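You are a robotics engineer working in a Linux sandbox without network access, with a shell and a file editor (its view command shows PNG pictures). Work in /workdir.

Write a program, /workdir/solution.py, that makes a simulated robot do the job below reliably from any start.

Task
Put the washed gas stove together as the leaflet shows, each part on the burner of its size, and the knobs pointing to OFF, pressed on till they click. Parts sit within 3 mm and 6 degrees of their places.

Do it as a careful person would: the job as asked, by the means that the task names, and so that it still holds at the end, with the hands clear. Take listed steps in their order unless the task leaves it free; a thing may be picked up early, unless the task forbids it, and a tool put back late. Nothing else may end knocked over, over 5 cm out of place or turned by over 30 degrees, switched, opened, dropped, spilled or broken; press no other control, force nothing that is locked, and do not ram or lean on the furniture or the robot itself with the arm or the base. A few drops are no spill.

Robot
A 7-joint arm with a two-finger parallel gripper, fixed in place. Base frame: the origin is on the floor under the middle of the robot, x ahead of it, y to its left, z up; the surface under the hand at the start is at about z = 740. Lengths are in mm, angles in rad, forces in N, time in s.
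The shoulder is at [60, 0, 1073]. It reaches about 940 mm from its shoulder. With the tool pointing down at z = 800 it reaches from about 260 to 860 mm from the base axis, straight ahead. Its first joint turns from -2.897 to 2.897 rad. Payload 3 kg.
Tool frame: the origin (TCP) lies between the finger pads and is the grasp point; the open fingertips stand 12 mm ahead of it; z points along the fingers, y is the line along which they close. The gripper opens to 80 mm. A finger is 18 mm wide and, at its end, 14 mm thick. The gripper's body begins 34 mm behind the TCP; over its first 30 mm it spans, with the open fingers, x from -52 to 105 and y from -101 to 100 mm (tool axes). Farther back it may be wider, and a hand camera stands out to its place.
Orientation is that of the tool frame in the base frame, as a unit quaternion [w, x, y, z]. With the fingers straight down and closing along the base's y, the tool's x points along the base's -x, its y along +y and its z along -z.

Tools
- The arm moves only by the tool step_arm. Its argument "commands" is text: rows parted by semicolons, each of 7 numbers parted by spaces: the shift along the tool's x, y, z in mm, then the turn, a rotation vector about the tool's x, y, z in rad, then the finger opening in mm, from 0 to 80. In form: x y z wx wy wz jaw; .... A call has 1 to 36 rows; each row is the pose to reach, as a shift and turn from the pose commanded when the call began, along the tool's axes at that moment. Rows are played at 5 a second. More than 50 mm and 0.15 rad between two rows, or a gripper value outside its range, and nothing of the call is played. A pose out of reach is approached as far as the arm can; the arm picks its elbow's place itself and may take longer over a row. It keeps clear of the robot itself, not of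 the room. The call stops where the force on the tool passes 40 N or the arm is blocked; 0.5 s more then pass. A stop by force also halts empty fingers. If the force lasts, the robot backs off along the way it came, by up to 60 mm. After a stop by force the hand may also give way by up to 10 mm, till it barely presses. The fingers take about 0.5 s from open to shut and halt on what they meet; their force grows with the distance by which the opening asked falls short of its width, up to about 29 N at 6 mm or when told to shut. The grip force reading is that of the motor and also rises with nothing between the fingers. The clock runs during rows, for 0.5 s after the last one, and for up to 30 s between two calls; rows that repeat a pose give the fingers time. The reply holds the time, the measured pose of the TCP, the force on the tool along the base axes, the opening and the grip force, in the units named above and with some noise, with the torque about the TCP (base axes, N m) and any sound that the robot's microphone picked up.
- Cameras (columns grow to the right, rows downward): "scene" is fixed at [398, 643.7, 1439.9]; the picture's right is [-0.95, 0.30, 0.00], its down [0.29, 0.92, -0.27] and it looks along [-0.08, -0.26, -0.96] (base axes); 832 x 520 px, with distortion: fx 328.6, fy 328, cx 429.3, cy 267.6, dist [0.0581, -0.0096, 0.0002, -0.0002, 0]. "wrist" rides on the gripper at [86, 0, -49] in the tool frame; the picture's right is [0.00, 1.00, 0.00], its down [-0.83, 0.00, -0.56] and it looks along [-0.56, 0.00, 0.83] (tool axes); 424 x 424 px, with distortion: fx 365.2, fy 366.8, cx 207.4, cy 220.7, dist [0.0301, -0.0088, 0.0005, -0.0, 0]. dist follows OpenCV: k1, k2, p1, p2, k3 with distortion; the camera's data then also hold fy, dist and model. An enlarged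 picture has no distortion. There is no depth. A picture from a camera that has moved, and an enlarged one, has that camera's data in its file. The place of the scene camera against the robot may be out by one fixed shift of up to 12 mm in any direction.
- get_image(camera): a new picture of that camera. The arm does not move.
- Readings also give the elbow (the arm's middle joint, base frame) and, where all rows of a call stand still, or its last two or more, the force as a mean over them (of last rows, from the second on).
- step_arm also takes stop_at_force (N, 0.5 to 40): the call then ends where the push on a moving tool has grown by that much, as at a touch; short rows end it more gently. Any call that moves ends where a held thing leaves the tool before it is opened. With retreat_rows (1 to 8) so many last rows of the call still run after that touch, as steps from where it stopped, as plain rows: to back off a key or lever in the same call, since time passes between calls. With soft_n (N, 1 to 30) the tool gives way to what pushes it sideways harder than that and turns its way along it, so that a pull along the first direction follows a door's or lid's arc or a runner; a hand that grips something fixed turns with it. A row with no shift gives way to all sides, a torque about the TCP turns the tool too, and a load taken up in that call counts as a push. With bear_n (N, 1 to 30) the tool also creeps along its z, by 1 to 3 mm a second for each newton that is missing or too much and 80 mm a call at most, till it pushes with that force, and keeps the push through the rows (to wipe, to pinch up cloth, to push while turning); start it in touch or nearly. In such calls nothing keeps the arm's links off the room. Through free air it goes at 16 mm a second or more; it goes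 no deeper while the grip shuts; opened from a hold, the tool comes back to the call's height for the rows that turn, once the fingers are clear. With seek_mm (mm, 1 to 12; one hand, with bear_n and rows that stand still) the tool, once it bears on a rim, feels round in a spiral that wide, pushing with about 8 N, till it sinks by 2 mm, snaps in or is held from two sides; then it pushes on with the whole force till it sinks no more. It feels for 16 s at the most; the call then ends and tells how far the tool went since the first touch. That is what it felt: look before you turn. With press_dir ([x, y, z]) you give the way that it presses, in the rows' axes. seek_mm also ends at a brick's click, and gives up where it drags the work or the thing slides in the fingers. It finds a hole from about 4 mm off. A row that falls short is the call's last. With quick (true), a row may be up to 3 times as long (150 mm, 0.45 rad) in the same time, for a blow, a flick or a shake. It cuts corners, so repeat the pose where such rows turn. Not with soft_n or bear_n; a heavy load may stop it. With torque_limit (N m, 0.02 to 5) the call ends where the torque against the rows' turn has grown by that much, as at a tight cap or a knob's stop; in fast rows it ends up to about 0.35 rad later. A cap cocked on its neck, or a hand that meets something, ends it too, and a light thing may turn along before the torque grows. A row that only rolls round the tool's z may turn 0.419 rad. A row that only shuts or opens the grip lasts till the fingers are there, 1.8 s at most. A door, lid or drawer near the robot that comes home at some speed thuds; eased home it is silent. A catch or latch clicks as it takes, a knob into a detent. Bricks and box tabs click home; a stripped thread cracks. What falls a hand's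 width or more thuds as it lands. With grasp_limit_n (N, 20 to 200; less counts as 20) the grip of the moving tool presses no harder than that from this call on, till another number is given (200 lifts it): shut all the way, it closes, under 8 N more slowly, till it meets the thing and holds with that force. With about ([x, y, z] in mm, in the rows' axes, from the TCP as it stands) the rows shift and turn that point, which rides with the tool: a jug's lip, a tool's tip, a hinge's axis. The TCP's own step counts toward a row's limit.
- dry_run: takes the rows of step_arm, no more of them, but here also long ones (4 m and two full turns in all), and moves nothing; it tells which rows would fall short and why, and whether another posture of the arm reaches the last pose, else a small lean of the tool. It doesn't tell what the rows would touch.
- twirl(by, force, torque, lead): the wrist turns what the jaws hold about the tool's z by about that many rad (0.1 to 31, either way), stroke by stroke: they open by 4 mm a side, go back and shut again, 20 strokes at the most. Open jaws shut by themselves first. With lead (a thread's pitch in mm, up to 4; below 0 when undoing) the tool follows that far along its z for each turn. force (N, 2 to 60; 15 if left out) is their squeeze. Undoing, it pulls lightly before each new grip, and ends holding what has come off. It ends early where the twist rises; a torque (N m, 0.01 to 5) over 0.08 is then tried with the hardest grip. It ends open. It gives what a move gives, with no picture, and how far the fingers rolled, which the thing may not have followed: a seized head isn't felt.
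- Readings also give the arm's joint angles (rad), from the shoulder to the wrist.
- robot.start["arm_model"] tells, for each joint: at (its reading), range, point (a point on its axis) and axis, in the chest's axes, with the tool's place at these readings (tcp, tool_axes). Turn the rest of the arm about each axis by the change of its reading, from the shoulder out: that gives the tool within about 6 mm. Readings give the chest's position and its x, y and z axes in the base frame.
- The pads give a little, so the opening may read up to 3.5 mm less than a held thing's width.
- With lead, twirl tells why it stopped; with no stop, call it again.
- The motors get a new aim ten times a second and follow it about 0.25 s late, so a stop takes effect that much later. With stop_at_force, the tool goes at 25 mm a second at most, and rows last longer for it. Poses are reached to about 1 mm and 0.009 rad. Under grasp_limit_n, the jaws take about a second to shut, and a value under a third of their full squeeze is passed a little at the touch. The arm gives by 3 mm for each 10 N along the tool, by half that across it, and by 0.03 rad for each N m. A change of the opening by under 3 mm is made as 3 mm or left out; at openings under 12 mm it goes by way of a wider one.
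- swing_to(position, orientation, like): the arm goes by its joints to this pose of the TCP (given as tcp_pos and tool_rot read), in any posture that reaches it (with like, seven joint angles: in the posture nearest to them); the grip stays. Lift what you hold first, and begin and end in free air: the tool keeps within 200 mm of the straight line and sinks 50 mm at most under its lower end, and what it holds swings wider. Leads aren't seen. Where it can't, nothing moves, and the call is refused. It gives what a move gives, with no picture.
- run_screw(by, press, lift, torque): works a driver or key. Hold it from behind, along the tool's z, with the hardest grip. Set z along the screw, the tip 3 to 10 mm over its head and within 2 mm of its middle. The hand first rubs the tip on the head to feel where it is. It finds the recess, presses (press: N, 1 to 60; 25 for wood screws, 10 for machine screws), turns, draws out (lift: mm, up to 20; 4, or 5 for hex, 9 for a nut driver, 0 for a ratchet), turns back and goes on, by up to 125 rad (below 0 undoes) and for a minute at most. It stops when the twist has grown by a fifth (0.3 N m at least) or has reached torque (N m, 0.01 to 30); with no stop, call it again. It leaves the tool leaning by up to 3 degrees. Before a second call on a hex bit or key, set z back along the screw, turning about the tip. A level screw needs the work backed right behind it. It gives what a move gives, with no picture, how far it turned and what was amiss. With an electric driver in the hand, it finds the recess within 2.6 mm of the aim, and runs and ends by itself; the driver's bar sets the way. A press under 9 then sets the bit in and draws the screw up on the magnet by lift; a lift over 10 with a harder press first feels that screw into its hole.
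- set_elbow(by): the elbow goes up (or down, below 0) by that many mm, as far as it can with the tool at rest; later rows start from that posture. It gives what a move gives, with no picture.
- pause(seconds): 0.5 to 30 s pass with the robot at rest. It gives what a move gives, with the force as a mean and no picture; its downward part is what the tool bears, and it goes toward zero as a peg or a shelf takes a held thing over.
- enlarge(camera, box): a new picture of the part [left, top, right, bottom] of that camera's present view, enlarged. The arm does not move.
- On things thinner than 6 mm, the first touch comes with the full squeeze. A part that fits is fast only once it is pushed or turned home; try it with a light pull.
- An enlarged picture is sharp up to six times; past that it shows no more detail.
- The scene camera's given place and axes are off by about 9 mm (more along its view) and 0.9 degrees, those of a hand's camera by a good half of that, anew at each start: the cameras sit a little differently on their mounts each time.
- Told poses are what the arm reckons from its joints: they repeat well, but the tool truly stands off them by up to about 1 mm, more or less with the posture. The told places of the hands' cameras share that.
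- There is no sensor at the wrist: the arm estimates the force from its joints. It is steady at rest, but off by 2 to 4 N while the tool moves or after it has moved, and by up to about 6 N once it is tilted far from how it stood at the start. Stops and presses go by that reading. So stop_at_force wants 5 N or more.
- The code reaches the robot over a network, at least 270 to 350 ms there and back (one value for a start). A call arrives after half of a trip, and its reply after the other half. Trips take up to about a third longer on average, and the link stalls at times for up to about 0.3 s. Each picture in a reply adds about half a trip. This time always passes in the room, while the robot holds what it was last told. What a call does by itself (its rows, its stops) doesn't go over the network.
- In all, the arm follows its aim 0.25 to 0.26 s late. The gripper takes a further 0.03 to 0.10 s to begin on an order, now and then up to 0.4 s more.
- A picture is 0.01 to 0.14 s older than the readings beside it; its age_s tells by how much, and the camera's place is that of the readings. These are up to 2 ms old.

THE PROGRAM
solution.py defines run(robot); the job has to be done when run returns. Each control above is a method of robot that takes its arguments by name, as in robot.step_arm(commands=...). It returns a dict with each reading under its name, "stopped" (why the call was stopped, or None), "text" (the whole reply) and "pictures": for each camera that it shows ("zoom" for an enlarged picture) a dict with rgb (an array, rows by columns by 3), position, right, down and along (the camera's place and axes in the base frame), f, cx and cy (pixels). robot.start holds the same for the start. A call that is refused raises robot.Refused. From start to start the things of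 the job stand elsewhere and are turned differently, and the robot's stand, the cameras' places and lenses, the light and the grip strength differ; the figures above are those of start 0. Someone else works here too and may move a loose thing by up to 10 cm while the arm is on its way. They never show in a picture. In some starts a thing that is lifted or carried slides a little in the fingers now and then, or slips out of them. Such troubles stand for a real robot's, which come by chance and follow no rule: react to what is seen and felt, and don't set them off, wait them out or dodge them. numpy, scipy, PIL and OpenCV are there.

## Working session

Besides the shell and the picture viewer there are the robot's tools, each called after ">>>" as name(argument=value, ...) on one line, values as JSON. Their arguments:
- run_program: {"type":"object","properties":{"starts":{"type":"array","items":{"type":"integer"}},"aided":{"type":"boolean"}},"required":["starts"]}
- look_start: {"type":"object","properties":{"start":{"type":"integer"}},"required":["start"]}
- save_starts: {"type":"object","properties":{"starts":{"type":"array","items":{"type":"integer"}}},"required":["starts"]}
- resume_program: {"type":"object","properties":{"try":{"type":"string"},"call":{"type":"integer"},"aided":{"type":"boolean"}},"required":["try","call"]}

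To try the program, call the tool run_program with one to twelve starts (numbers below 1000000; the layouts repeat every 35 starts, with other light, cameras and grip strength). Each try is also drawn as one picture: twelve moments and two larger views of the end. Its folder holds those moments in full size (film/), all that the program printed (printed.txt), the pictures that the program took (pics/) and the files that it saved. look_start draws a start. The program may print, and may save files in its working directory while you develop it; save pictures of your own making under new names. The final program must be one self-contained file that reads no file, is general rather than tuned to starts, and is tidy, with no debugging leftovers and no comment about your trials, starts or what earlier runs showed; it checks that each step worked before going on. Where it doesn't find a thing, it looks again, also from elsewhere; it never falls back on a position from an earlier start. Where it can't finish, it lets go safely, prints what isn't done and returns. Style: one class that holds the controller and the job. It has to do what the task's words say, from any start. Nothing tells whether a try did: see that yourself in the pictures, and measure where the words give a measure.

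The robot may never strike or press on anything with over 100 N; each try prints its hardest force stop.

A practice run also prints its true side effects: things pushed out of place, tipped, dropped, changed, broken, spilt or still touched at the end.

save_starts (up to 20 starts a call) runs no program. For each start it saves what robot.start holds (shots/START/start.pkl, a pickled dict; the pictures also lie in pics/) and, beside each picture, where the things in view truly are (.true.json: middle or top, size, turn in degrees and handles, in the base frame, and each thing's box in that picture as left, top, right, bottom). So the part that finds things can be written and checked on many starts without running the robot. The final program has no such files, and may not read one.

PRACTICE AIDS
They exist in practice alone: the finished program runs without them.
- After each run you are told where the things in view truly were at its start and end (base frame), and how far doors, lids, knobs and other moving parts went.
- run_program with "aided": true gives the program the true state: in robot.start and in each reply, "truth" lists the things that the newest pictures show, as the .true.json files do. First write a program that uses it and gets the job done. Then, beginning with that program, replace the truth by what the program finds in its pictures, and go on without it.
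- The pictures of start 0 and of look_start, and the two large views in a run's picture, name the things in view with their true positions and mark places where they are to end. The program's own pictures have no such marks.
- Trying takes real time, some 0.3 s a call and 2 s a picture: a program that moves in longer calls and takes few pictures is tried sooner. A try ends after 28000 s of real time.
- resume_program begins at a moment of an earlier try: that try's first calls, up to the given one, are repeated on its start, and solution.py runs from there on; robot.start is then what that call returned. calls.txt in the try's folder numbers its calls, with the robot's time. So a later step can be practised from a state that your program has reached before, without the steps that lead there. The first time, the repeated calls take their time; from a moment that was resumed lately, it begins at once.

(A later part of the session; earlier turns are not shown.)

View /workdir/tmp/m0.png

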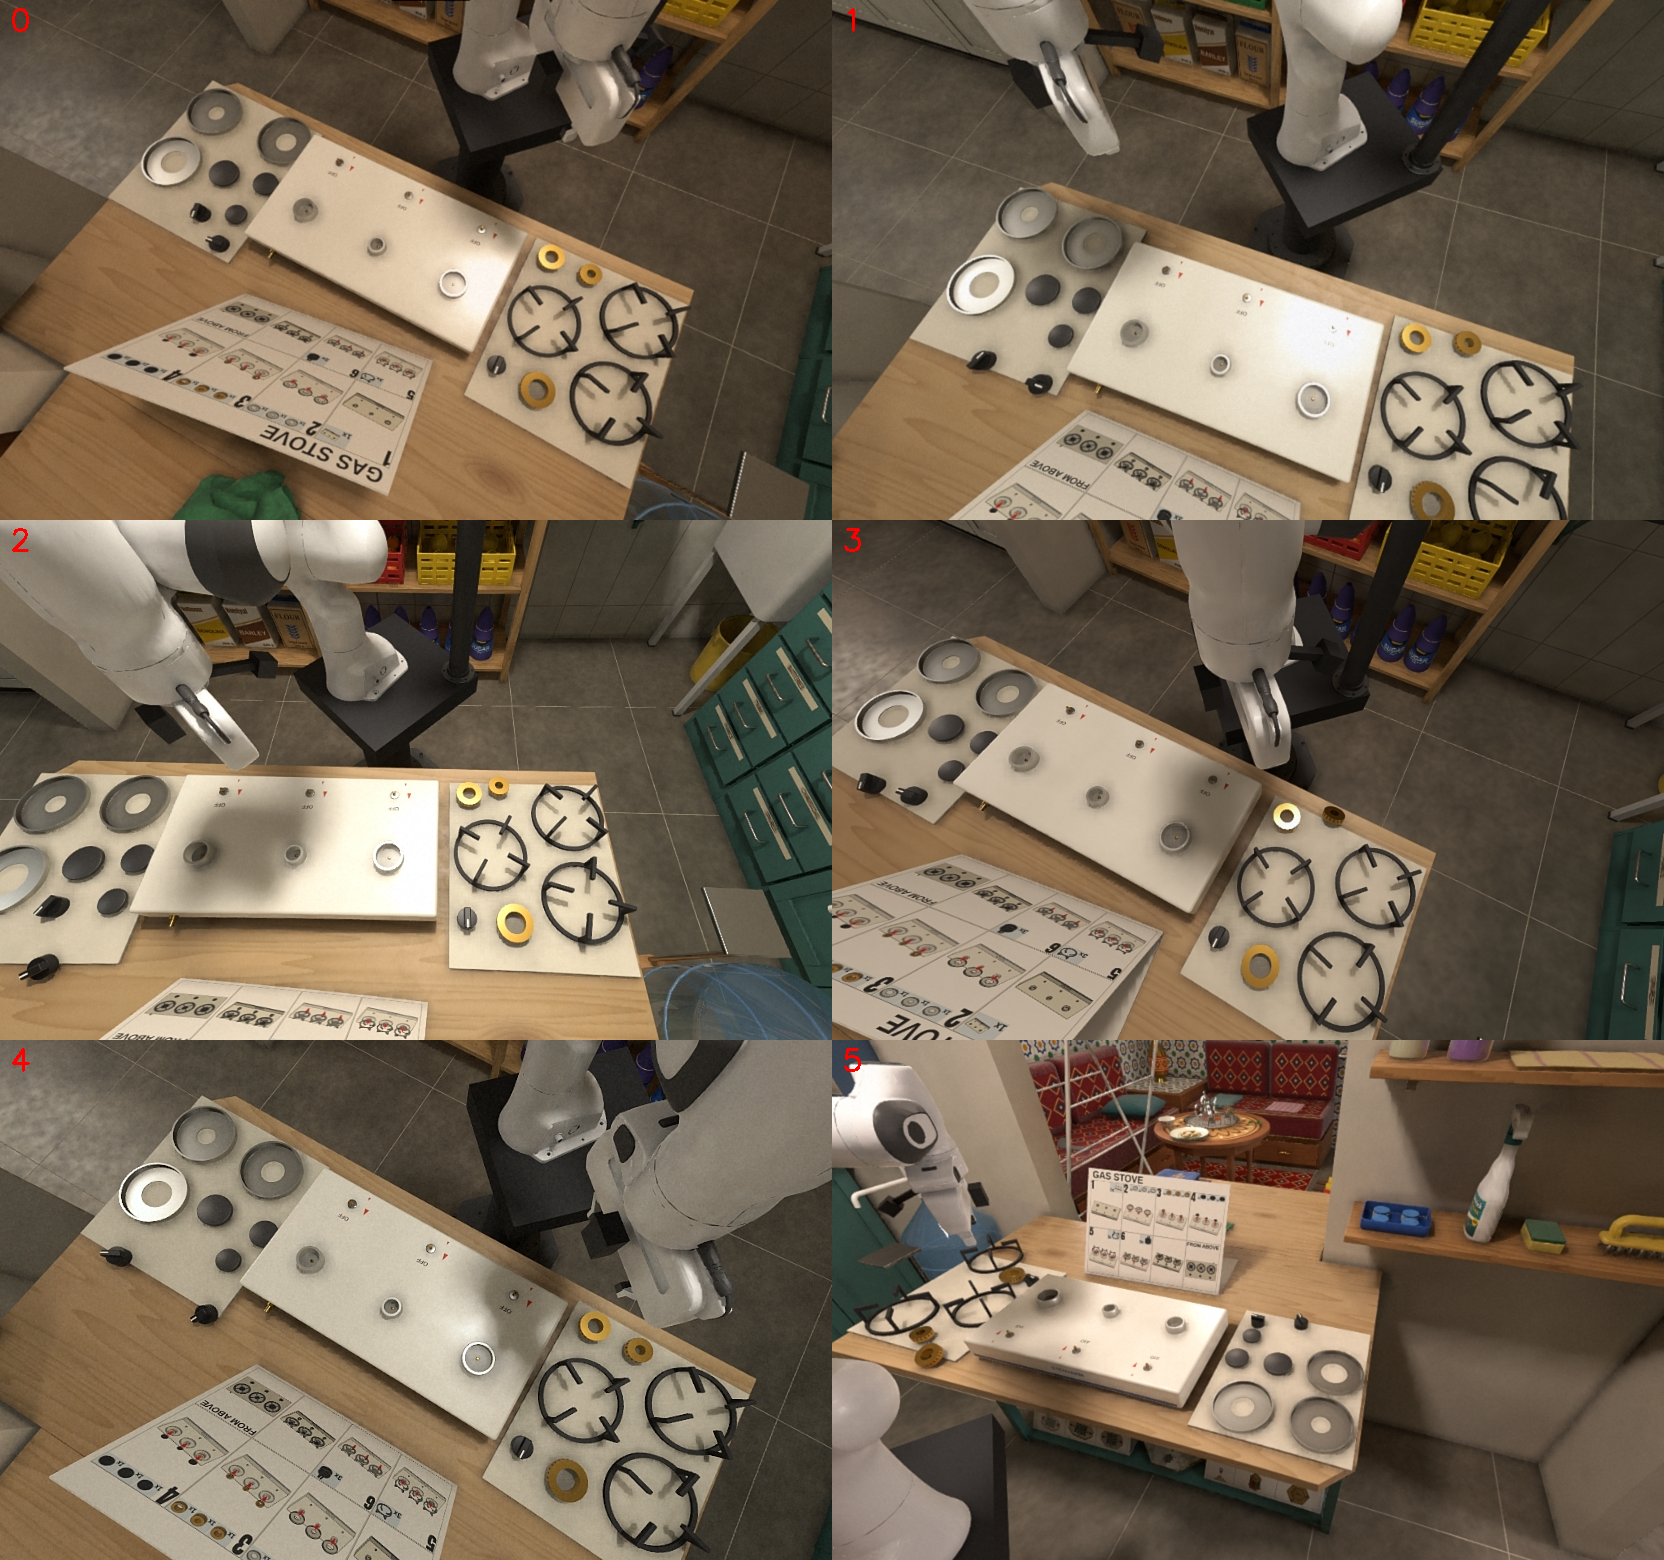

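View /workdir/tmp/m6.png

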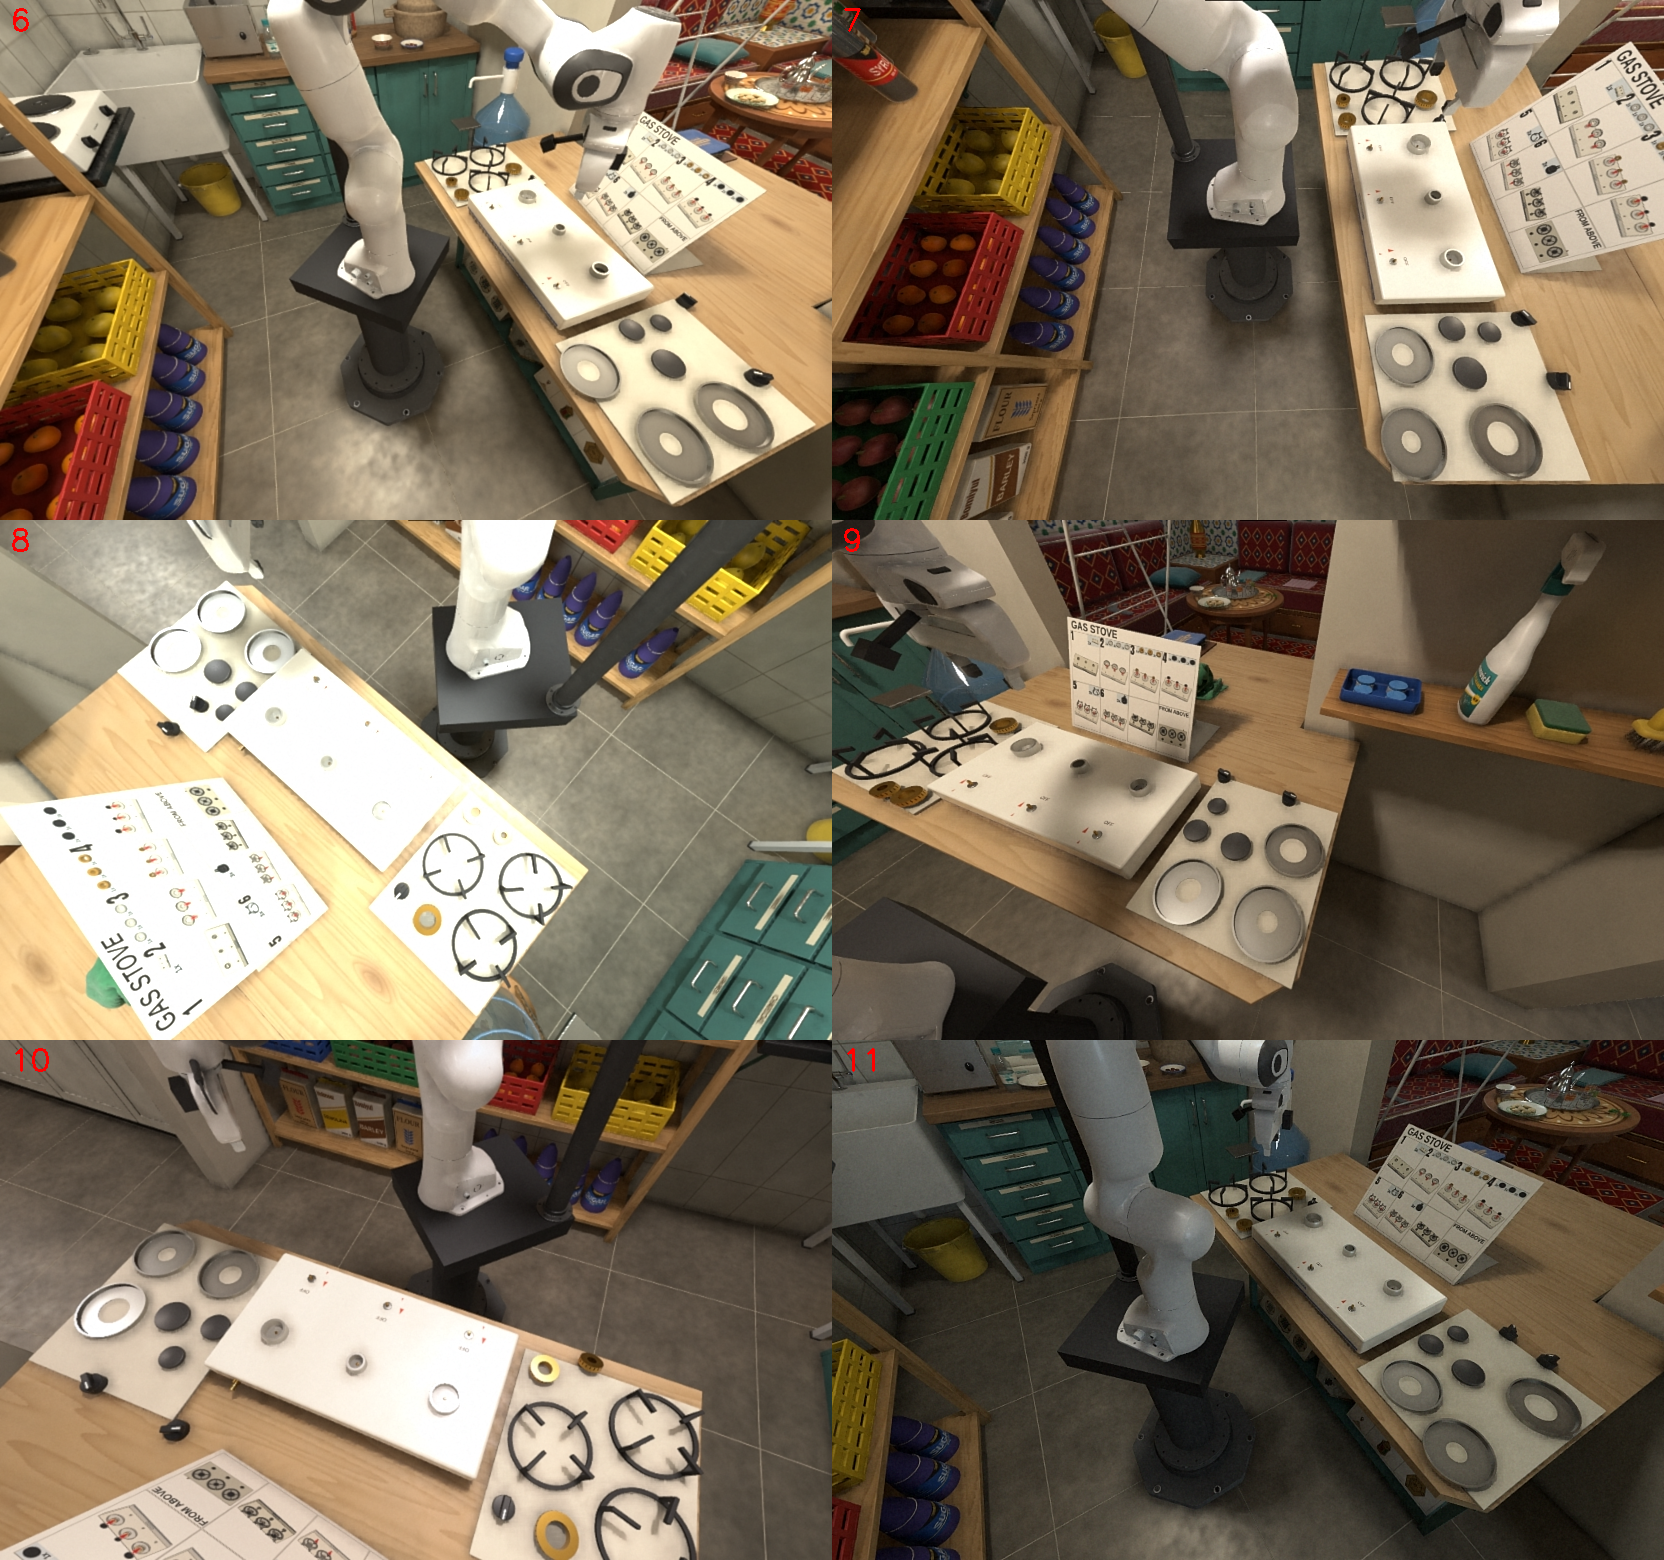

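View /workdir/tmp/m12.png

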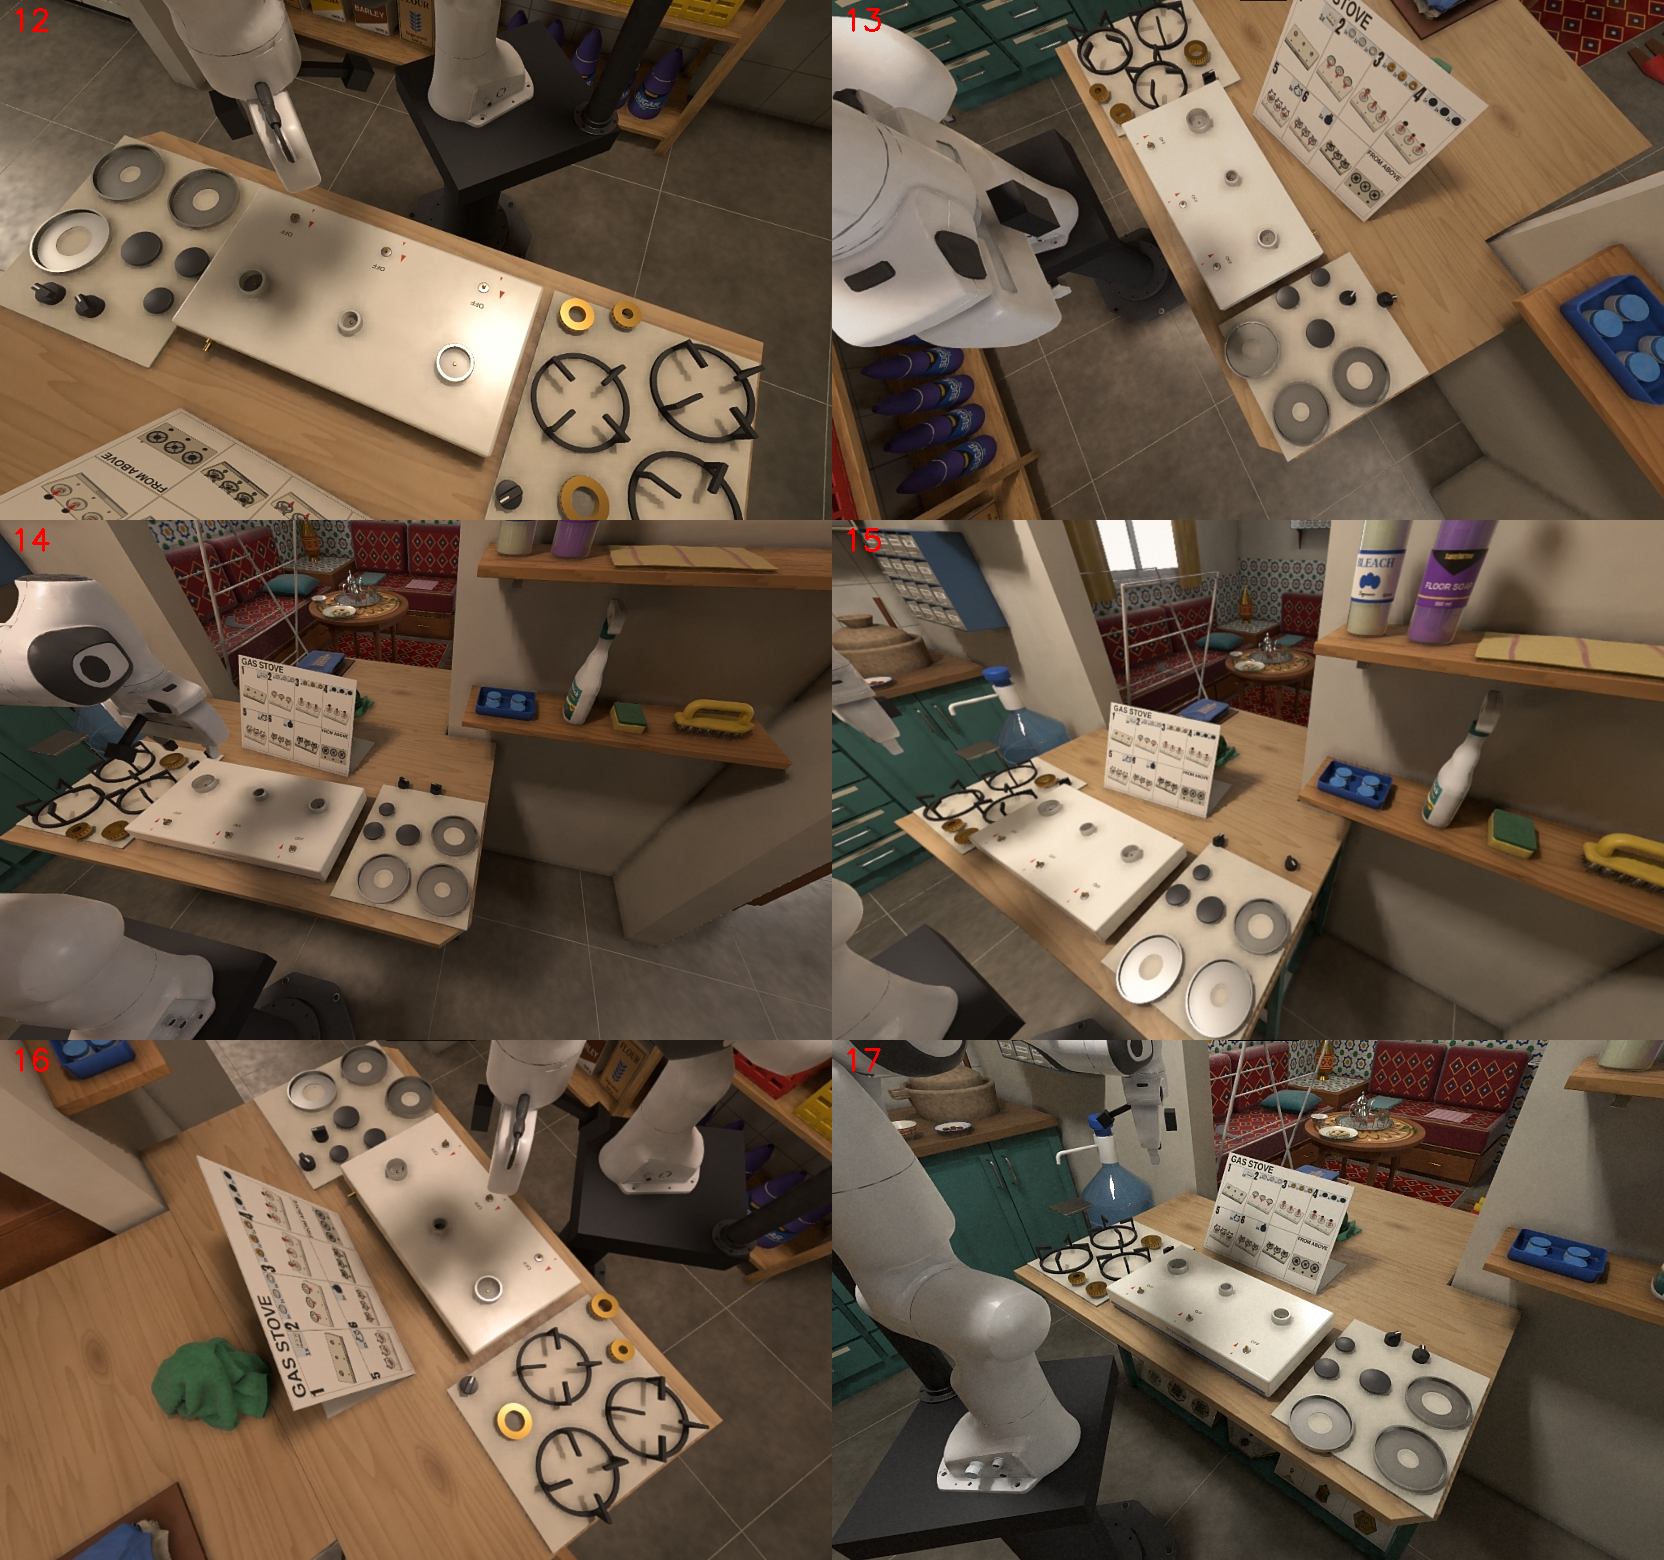

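```bash
cd /workdir; cat > tmp/tab.py <<'E'
import pickle, numpy as np, cv2, json, collections
import PIL
allp=collections.defaultdict(list)
for s in range(35):
    t=json.load(open(f'shots/{s}/pics/000_scene.true.json'))['things']
    st=[x for x in t if x['name']=='gas stove'][0]
    a=np.radians(st['yaw']); R=np.array([[np.cos(a),np.sin(a)],[-np.sin(a),np.cos(a)]])
    for i,x in enumerate(t):
        p=R@(np.array(x['centre'][:2])-st['centre'][:2])
        allp[(i,x['name'])].append([p[0],p[1],x['centre'][2],(x['yaw']-st['yaw']+180)%360-180,x['tilt'],np.hypot(x['centre'][0],x['centre'][1]),np.degrees(np.arctan2(x['centre'][1],x['centre'][0]))]+x['size'])
    b=R@(-np.array(st['centre'][:2]))
    allp[(-1,'base')].append([b[0],b[1],0,0,0,0,0,0,0,0])
np.set_printoptions(suppress=True,linewidth=220,precision=0)
for k,v in allp.items():
    v=np.array(v); print(k,'\n  min',v.min(0),'\n  max',v.max(0),'\n  yaw',v[:,3].astype(int))
E
python3 tmp/tab.py
```

```text
(0, 'gas stove') 
  min [  0.   0. 782.   0.   0. 475. -20. 520. 288.  84.] 
  max [  0.   0. 782.   0.   0. 611.  43. 520. 288.  84.] 
  yaw [0 0 0 0 0 0 0 0 0 0 0 0 0 0 0 0 0 0 0 0 0 0 0 0 0 0 0 0 0 0 0 0 0 0 0]
(1, 'large drip dish') 
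  min [532.  31. 754.  -1.   0. 700. -53. 127. 121.  12.] 
  max [546.  92. 754.  88.   0. 947.   4. 127. 121.  12.] 
  yaw [-1 -1  0 -1  0 88  0  0  0  0  0 14  0  0  0  0  0  0  0  0  0  0  1  0  0  0  0  0 11  0  0  0  0  0  0]
(2, 'large burner crown') 
  min [-404.  109.  758.   -2.    0.  638.   21.   64.   61.   20.] 
  max [-394.  150.  758.    0.    0.  792.   74.   64.   61.   20.] 
  yaw [ 0 -1  0 -1 -1 -2  0  0  0 -2  0  0  0  0  0 -2  0  0  0  0  0  0  0  0  0 -2  0  0 -1  0  0  0  0  0  0]
(3, 'large burner cap') 
  min [ 409.   -0.  755. -171.    0.  595.  -49.   66.   66.   15.] 
  max [418.  55. 755. 167.   0. 838.   9.  66.  66.  15.] 
  yaw [  -1   -1    0   -1    0    0    0    0    0  167    0    0    0    0    0    0    0    0    0 -171    0    0    1    0    0    0    0    0    0    0    0    0    0    0    0]
(4, 'pan support') 
  min [-536. -106.  775.   -2.    0.  523.   43.  146.  146.   54.] 
  max [-530.  -65.  775.    0.    0.  725.   92.  146.  146.   54.] 
  yaw [ 0 -1  0 -1 -1 -2  0  0  0 -2  0  0  0  0  0 -2  0  0  0  0  0  0  0  0  0 -2  0  0 -1  0  0  0  0  0  0]
(5, 'small drip dish') 
  min [ 520. -144.  754. -175.    0.  589.  -62.  127.  121.   12.] 
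  max [549. -70. 754. 179.   0. 852.  -5. 127. 121.  12.] 
  yaw [  -1  -67    0  -18    0    0    0  -34    0    0    0 -175    0    0    0    0    0    0    0  179    6    0    1   15    0    0    0    0    0    0    0   90    0   -1    0]
(6, 'small burner crown') 
  min [-424. -180.  754. -120.    0.  394.   36.   44.   42.   20.] 
  max [-383. -121.  758.  102.   36.  597.   90.   44.   42.   20.] 
  yaw [   0  102  -81   36   -1   -2    0    0    0  -18  -54    0 -120   75   51   -2    0    0    0  -24    0  -27    0    0    0   -2    0 -116   -1    0    0   -7    0  -13    0]
(7, 'small burner cap') 
  min [ 303.   74.  755. -111.    0.  622.  -41.   46.   46.   15.] 
  max [363. 127. 755. 170.   0. 836.  19.  46.  46.  15.] 
  yaw [  -1   -1    0   -1    0    0    0    0  167    0   99    0    0   92    0    0    0  136    0    0    0    0    1   95    0    0 -111   80    0    0   80    0  -93    0  170]
(8, 'pan support') 
  min [-370.  -23.  775.   13.    0.  504.   23.  146.  146.   54.] 
  max [-363.   19.  775.   15.    0.  662.   76.  146.  146.   54.] 
  yaw [15 14 15 14 14 13 15 15 15 13 15 15 15 15 15 13 15 15 15 15 15 15 15 15 15 13 15 15 14 15 15 15 15 15 15]
(9, 'medium drip dish') 
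  min [ 338. -146.  754. -175.    0.  426.  -59.  127.  121.   12.] 
  max [395. -75. 754. 151.   0. 700.   7. 127. 121.  12.] 
  yaw [  -5   -1    0   -1    0    0 -112    0 -105    0    0    0    0   -2   89    9 -175 -160  151   46    0    0   33    0 -119  -76    0    0   -4   92 -147    0  -15    0  -95]
(10, 'medium burner crown') 
  min [-344. -182.  755. -180.    0.  371.   25.   54.   51.   20.] 
  max [-310. -108.  758.   78.   23.  533.   83.   54.   51.   20.] 
  yaw [   0   -1    0   -1   -1  -23    0    0    0   -3    0    0    0    0    0   -2   60    0 -180    0    0    0    0    0 -143   -2    0    0  -33    0    0    0  -77   78  -68]
(11, 'medium burner cap') 
  min [304.  -5. 755. -80.   0. 546. -45.  56.  56.  15.] 
  max [332.  45. 755. 166.   0. 767.  15.  56.  56.  15.] 
  yaw [166  -1   0  -1  98   0   0   0   0   0   0   0   0 -80   0   0  91  97   0   0   0   0   1  95   0   0   0   0   0   0   0   0   0 -11   0]
(12, 'pan support') 
  min [-535.   64.  775.  -89.    0.  657.   33.  146.  146.   54.] 
  max [-521.  202.  775.   30.    0.  851.   83.  146.  146.   54.] 
  yaw [ 30  29  30  29  29 -89  30  30  30  28  30  30  30  30  30  28  30  30  30  30  30  30  30  30  30  28  30  30  29  30  30  30  30  30  30]
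(13, 'stove knob') 
  min [-332.  100.  761. -149.    0.  608.   14.   36.   36.   27.] 
  max [-296.  169.  761.  150.    0.  784.   68.   36.   36.   27.] 
  yaw [   0   -1    0   -1   -1 -108  -91 -109    0   -2    0 -138  -41    0    0   -4 -149    0    0   92   82   -3    0    0  150   -2    0    0   84    0   58    0    0 -140    0]
(14, 'stove knob') 
  min [ 275.  110.  758. -150.    0.  700.  -41.   36.   36.   27.] 
  max [508. 228. 761. 165.  24. 936.  21.  36.  36.  27.] 
  yaw [ -82   89  -23   37  -28   40  145 -128   94 -106   58  165  -96  -16   74    0  102   20  -10 -113    9   51  -54 -150  -32   91  -47   99   65  134  149  -87  104  -12  150]
(15, 'stove knob') 
  min [ 205.   93.  753. -155.    0.  684.  -42.   36.   36.   27.] 
  max [523. 249. 761. 161.  25. 921.  28.  36.  36.  27.] 
  yaw [  19  161  -59  -81  -59   90  101  122 -146 -102  113   25 -117   21 -126 -126  -15  -35  -15  -83   30  -10 -123   68  128 -155   -9 -101 -106  148  -48  -67  -72    6]
(-1, 'base') 
  min [-172. -589.    0.    0.    0.    0.    0.    0.    0.    0.] 
  max [  80. -470.    0.    0.    0.    0.    0.    0.    0.    0.] 
  yaw [0 0 0 0 0 0 0 0 0 0 0 0 0 0 0 0 0 0 0 0 0 0 0 0 0 0 0 0 0 0 0 0 0 0 0]
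(15, 'drip dish board') 
  min [448.  20. 744.   1.   0. 789. -52. 325. 370.   8.] 
  max [448.  20. 744.   1.   0. 789. -52. 325. 370.   8.] 
  yaw [1]
```

```bash
cd /workdir; cat > tmp/tab2.py <<'E'
import pickle, numpy as np, cv2, json, collections
for s in range(35):
    t=json.load(open(f'shots/{s}/pics/000_scene.true.json'))['things']
    st=[x for x in t if x['name']=='gas stove'][0]
    a=np.radians(st['yaw']); R=np.array([[np.cos(a),np.sin(a)],[-np.sin(a),np.cos(a)]])
    out=[]
    for i,x in enumerate(t):
        p=R@(np.array(x['centre'][:2])-st['centre'][:2])
        r=np.hypot(x['centre'][0],x['centre'][1])
        if x['tilt']>0 or (abs(x['foot_top_z'][0]-748)>1 and i>0): out.append(f"{x['name']} tilt{x['tilt']} z{x['foot_top_z']} {p.round()}")
        if r>860: out.append(f"FAR {x['name']} {r:.0f}")
    print(s,out)
E
python3 tmp/tab2.py
cat > solution.py <<'E'
import numpy as np, pickle, json
from scipy.spatial.transform import Rotation as Rot
import cv2

def q2R(q): return Rot.from_quat([q[1],q[2],q[3],q[0]]).as_matrix()
def down(yaw):
    c,s=np.cos(yaw),np.sin(yaw)
    return np.array([[c,-s,0],[s,c,0],[0,0,1]])@np.diag([-1.,1,-1])
CAMP=np.array([86,0,-49.]); CAMA=np.array([-0.5626,0,0.8268])
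class X:
    def __init__(s,r):
        s.r=r; s.p=np.array(r.start['tcp_pos']); s.R=q2R(r.start['tool_rot']); s.jaw=80; s.n=0
    def go(s,p,R):
        p=np.array(p,float)
        d=s.R.T@(p-s.p); w=Rot.from_matrix(s.R.T@R).as_rotvec()
        n=int(max(np.linalg.norm(d)/45,np.linalg.norm(w)/0.14))+1
        rows=[list(d*(i/n))+list(w*(i/n))+[s.jaw] for i in range(1,n+1)]
        rows.append(rows[-1])
        o=s.r.step_arm(commands='; '.join(' '.join('%.4f'%v for v in r) for r in rows))
        print('go',p.round(1),'->',o['tcp_pos'],o['joint angles'],o['stopped'],list(o['pictures']))
        if s.n==0: print(o['text'])
        s.n+=1
        s.p=p; s.R=R
        return o
    def view(s,target,yaw,pitch,dist):
        # pitch: camera's angle from straight down
        R=down(yaw)@Rot.from_rotvec([0,np.arcsin(0.5626)-pitch,0]).as_matrix()
        cam=np.array(target)-dist*R@CAMA
        return s.go(cam-R@CAMP,R)
def run(robot):
    x=X(robot)
    T=robot.start['truth']
    print(T if not isinstance(T,list) else T[0])
    a=np.radians(-45); ex=np.array([np.cos(a),np.sin(a),0]); ey=np.array([-np.sin(a),np.cos(a),0]); c=np.array([417,389,0.])
    yaw=np.radians(45)
    lf=c+ey*300+[0,0,900]
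    o=x.view(lf,yaw,np.radians(60),430)
    print(o['text'])
    robot.get_image(camera='wrist')
    for b in ([0,0,424,424],[20,60,212,252],[212,60,404,252],[20,200,212,392],[212,200,404,392]):
        z=robot.enlarge(camera='wrist',box=b)
        print({k:(v if k!='rgb' else v.shape) for k,v in z['pictures']['zoom'].items()})
    print(z['text'])
E
```

```text
0 []
1 ['FAR stove knob 887']
2 ['stove knob tilt25 z[737.0, 782.0] [395. 207.]', 'FAR stove knob 863']
3 ['small burner crown tilt35 z[729.0, 780.0] [-412. -160.]', 'FAR stove knob 875']
4 ['stove knob tilt24 z[737.0, 782.0] [301. 208.]', 'FAR stove knob 921']
5 ['medium burner crown tilt23 z[733.0, 778.0] [-344. -170.]', 'FAR stove knob 864']
6 ['FAR large drip dish 877', 'FAR stove knob 936', 'stove knob tilt17 z[739.0, 777.0] [302. 214.]']
7 ['stove knob tilt22 z[737.0, 781.0] [433. 208.]']
8 ['stove knob tilt16 z[740.0, 776.0] [380. 228.]', 'FAR stove knob 864']
9 []
10 ['small burner crown tilt29 z[731.0, 777.0] [-409. -156.]', 'FAR stove knob 898', 'stove knob tilt0 z[740.0, 767.0] [262. 236.]']
11 ['FAR large drip dish 864', 'stove knob tilt23 z[738.0, 780.0] [480. 209.]', 'FAR stove knob 913', 'stove knob tilt24 z[737.0, 782.0] [388. 209.]', 'FAR stove knob 860']
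12 ['FAR stove knob 892']
13 ['FAR large drip dish 884', 'stove knob tilt24 z[738.0, 781.0] [423. 208.]', 'FAR stove knob 901']
14 ['stove knob tilt17 z[739.0, 777.0] [452. 214.]', 'stove knob tilt18 z[738.0, 779.0] [348. 212.]']
15 ['stove knob tilt17 z[740.0, 777.0] [304. 212.]', 'stove knob tilt0 z[740.0, 767.0] [523. 249.]']
16 ['FAR large drip dish 877']
17 ['FAR stove knob 869']
18 ['FAR large drip dish 947', 'stove knob tilt19 z[739.0, 778.0] [332. 195.]', 'FAR stove knob 930', 'FAR stove knob 890']
19 ['small burner crown tilt36 z[729.0, 780.0] [-393. -180.]', 'stove knob tilt0 z[740.0, 767.0] [205. 181.]']
20 ['FAR stove knob 906']
21 ['FAR stove knob 902', 'stove knob tilt20 z[739.0, 779.0] [308. 234.]']
22 ['FAR large drip dish 890', 'drip dish board tilt0 z[740.0, 748.0] [448.  20.]']
23 []
24 []
25 ['FAR large drip dish 875', 'FAR stove knob 914']
26 ['stove knob tilt0 z[740.0, 767.0] [242. 197.]']
27 ['FAR large drip dish 910', 'FAR stove knob 920', 'FAR stove knob 884']
28 []
29 []
30 ['stove knob tilt18 z[738.0, 779.0] [403. 212.]', 'FAR stove knob 889']
31 []
32 ['FAR stove knob 917']
33 ['FAR large drip dish 914', 'stove knob tilt24 z[739.0, 780.0] [275. 192.]', 'stove knob tilt22 z[738.0, 780.0] [375. 209.]', 'FAR stove knob 910']
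34 ['FAR stove knob 860']
```

>>> run_program(starts=[0], aided=true)

```text
start 0: the program ran to its end; ended at 5 s after 7 calls; force stops 0; side effects: none; picture: runs/004_start0/film.png
truly, at the start (base frame, mm): gas stove middle [417.0, 389.0, 782.0], turned -45.0 degrees; large drip dish middle [833.0, 43.0, 754.0], turned -46.0 degrees; large burner crown middle [223.0, 760.0, 758.0], turned -45.0 degrees; large burner cap middle [727.0, 110.0, 755.0], turned -46.0 degrees; pan support middle [-21.0, 700.0, 775.0], turned -45.0 degrees; small drip dish middle [722.0, -65.0, 754.0], turned -46.0 degrees; small burner crown middle [32.0, 583.0, 758.0], turned -45.0 degrees; small burner cap middle [718.0, 219.0, 755.0], turned -46.0 degrees; pan support middle [155.0, 643.0, 775.0], turned -30.0 degrees; medium drip dish middle [579.0, 63.0, 754.0], turned -50.0 degrees; medium burner crown middle [93.0, 525.0, 758.0], turned -45.0 degrees; medium burner cap middle [643.0, 163.0, 755.0], turned 121.0 degrees; pan support middle [99.0, 820.0, 775.0], turned -15.0 degrees; stove knob middle [279.0, 697.0, 761.0], turned -45.0 degrees; stove knob middle [763.0, 277.0, 761.0], turned -127.0 degrees; stove knob middle [791.0, 194.0, 761.0], turned -26.0 degrees
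truly, at the end (base frame, mm): gas stove middle [417.0, 389.0, 782.0], turned -45.0 degrees; large drip dish middle [833.0, 43.0, 754.0], turned -46.0 degrees; large burner crown middle [223.0, 760.0, 758.0], turned -45.0 degrees; large burner cap middle [727.0, 110.0, 755.0], turned -46.0 degrees; pan support middle [-21.0, 700.0, 775.0], turned -45.0 degrees; small drip dish middle [722.0, -65.0, 754.0], turned -46.0 degrees; small burner crown middle [32.0, 583.0, 758.0], turned -45.0 degrees; small burner cap middle [718.0, 219.0, 755.0], turned -46.0 degrees; pan support middle [155.0, 643.0, 775.0], turned -30.0 degrees; medium drip dish middle [579.0, 63.0, 754.0], turned -50.0 degrees; medium burner crown middle [93.0, 525.0, 758.0], turned -45.0 degrees; medium burner cap middle [643.0, 163.0, 755.0], turned 121.0 degrees; pan support middle [99.0, 820.0, 775.0], turned -15.0 degrees; stove knob middle [279.0, 697.0, 761.0], turned -45.0 degrees; stove knob middle [763.0, 277.0, 761.0], turned -127.0 degrees; stove knob middle [791.0, 194.0, 761.0], turned -26.0 degrees
{'name': 'gas stove', 'centre': [417.0, 389.0, 782.0], 'size': [520.0, 288.0, 84.0], 'yaw': -45.0, 'tilt': 0, 'foot_top_z': [740.0, 824.0]}
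go [ 435.6  407.6 1108.3] -> [435.6, 407.4, 1108.2] [1.264, -0.215, -0.429, 2.346, -0.201, 0.552, 0.187] None []
t: 2.5
tcp_pos: [435.6, 407.4, 1108.2]
tool_rot: [0.205, -0.373, 0.901, 0.085]
ft_force: [-0.4, 1.8, 0.2]
moment: [-0.03, -0.09, -0.23]
width: 80.0
gripper_force: 0.1
joint angles: [1.264, -0.215, -0.429, 2.346, -0.201, 0.552, 0.187]
elbow: [95.1, -5.0, 1398.0]
joints allow a turn about the tool's z of: [1.92, -4.363]
chest position: [0.0, 0.2, 1072.9]
chest axes: [[1.0, -0.0001, 0.0001], [0.0001, 1.0, 0.0], [-0.0001, 0.0, 1.0]]
t: 2.5
tcp_pos: [435.6, 407.4, 1108.2]
tool_rot: [0.205, -0.373, 0.901, 0.085]
ft_force: [-0.4, 1.8, 0.2]
moment: [-0.03, -0.09, -0.23]
width: 80.0
gripper_force: 0.1
joint angles: [1.264, -0.215, -0.429, 2.346, -0.201, 0.552, 0.187]
elbow: [95.1, -5.0, 1398.0]
joints allow a turn about the tool's z of: [1.92, -4.363]
chest position: [0.0, 0.2, 1072.9]
chest axes: [[1.0, -0.0001, 0.0001], [0.0001, 1.0, 0.0], [-0.0001, 0.0, 1.0]]
{'position': array([ 366.1,  337.7, 1115.2]), 'right': array([-0.7068,  0.7074,  0.0021]), 'down': array([0.3541, 0.3513, 0.8667]), 'along': array([ 0.6124,  0.6133, -0.4989]), 'f': 368.5, 'cx': 207.3, 'cy': 220.6, 'age_s': 0.049, 'rgb': (424, 424, 3)}
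{'position': array([ 366.1,  337.7, 1115.2]), 'right': array([-0.7067,  0.7075,  0.0021]), 'down': array([0.3542, 0.3512, 0.8667]), 'along': array([ 0.6124,  0.6133, -0.4989]), 'f': 812.4, 'cx': 413.8, 'cy': 354.4, 'age_s': 0.033, 'rgb': (424, 424, 3)}
{'position': array([ 366.1,  337.7, 1115.2]), 'right': array([-0.7067,  0.7075,  0.0021]), 'down': array([0.3542, 0.3513, 0.8666]), 'along': array([ 0.6124,  0.6133, -0.4989]), 'f': 813.1, 'cx': -10.2, 'cy': 354.5, 'age_s': 0.027, 'rgb': (424, 424, 3)}
{'position': array([ 366.1,  337.7, 1115.2]), 'right': array([-0.7068,  0.7075,  0.0021]), 'down': array([0.3542, 0.3513, 0.8666]), 'along': array([ 0.6123,  0.6133, -0.4989]), 'f': 812.1, 'cx': 413.5, 'cy': 46.6, 'age_s': 0.024, 'rgb': (424, 424, 3)}
{'position': array([ 366.1,  337.7, 1115.2]), 'right': array([-0.7068,  0.7075,  0.0021]), 'down': array([0.3542, 0.3513, 0.8666]), 'along': array([ 0.6123,  0.6133, -0.4989]), 'f': 812.7, 'cx': -10.2, 'cy': 46.4, 'age_s': 0.031, 'rgb': (424, 424, 3)}
2.23 times; it has an f, cx and cy of its own
```

```bash
cd /workdir; ls -R runs/004_start0; cat runs/004_start0/calls.txt; python3 -c "
import cv2,glob,numpy as np
f=sorted(glob.glob('runs/004_start0/pics/*zoom*.png'))
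print(f)
i=[cv2.imread(x) for x in f]
m=np.vstack([np.hstack(i[1:3]),np.hstack(i[3:5])])
cv2.imwrite('tmp/a.png',cv2.resize(m,None,fx=1.6,fy=1.6,interpolation=cv2.INTER_CUBIC))
"
```

```text
runs/004_start0:
calls.txt
film
film.png
pics
printed.txt
solution.py

runs/004_start0/film:
00_0s.png
01_0s.png
02_0s.png
03_0s.png
04_0s.png
05_0s.png
06_5s.png
07_5s.png
08_5s.png
09_5s.png
10_5s.png
11_5s.png

runs/004_start0/pics:
000_scene.json
000_scene.png
000_wrist.json
000_wrist.png
002_wrist.json
002_wrist.png
003_zoom.json
003_zoom.png
004_zoom.json
004_zoom.png
005_zoom.json
005_zoom.png
006_zoom.json
006_zoom.png
007_zoom.json
007_zoom.png
1 2.5 s step_arm
2 2.8 s get_image
3 3.2 s enlarge
4 3.7 s enlarge
5 4.1 s enlarge
6 4.5 s enlarge
7 5.0 s enlarge
['runs/004_start0/pics/003_zoom.png', 'runs/004_start0/pics/004_zoom.png', 'runs/004_start0/pics/005_zoom.png', 'runs/004_start0/pics/006_zoom.png', 'runs/004_start0/pics/007_zoom.png']
```

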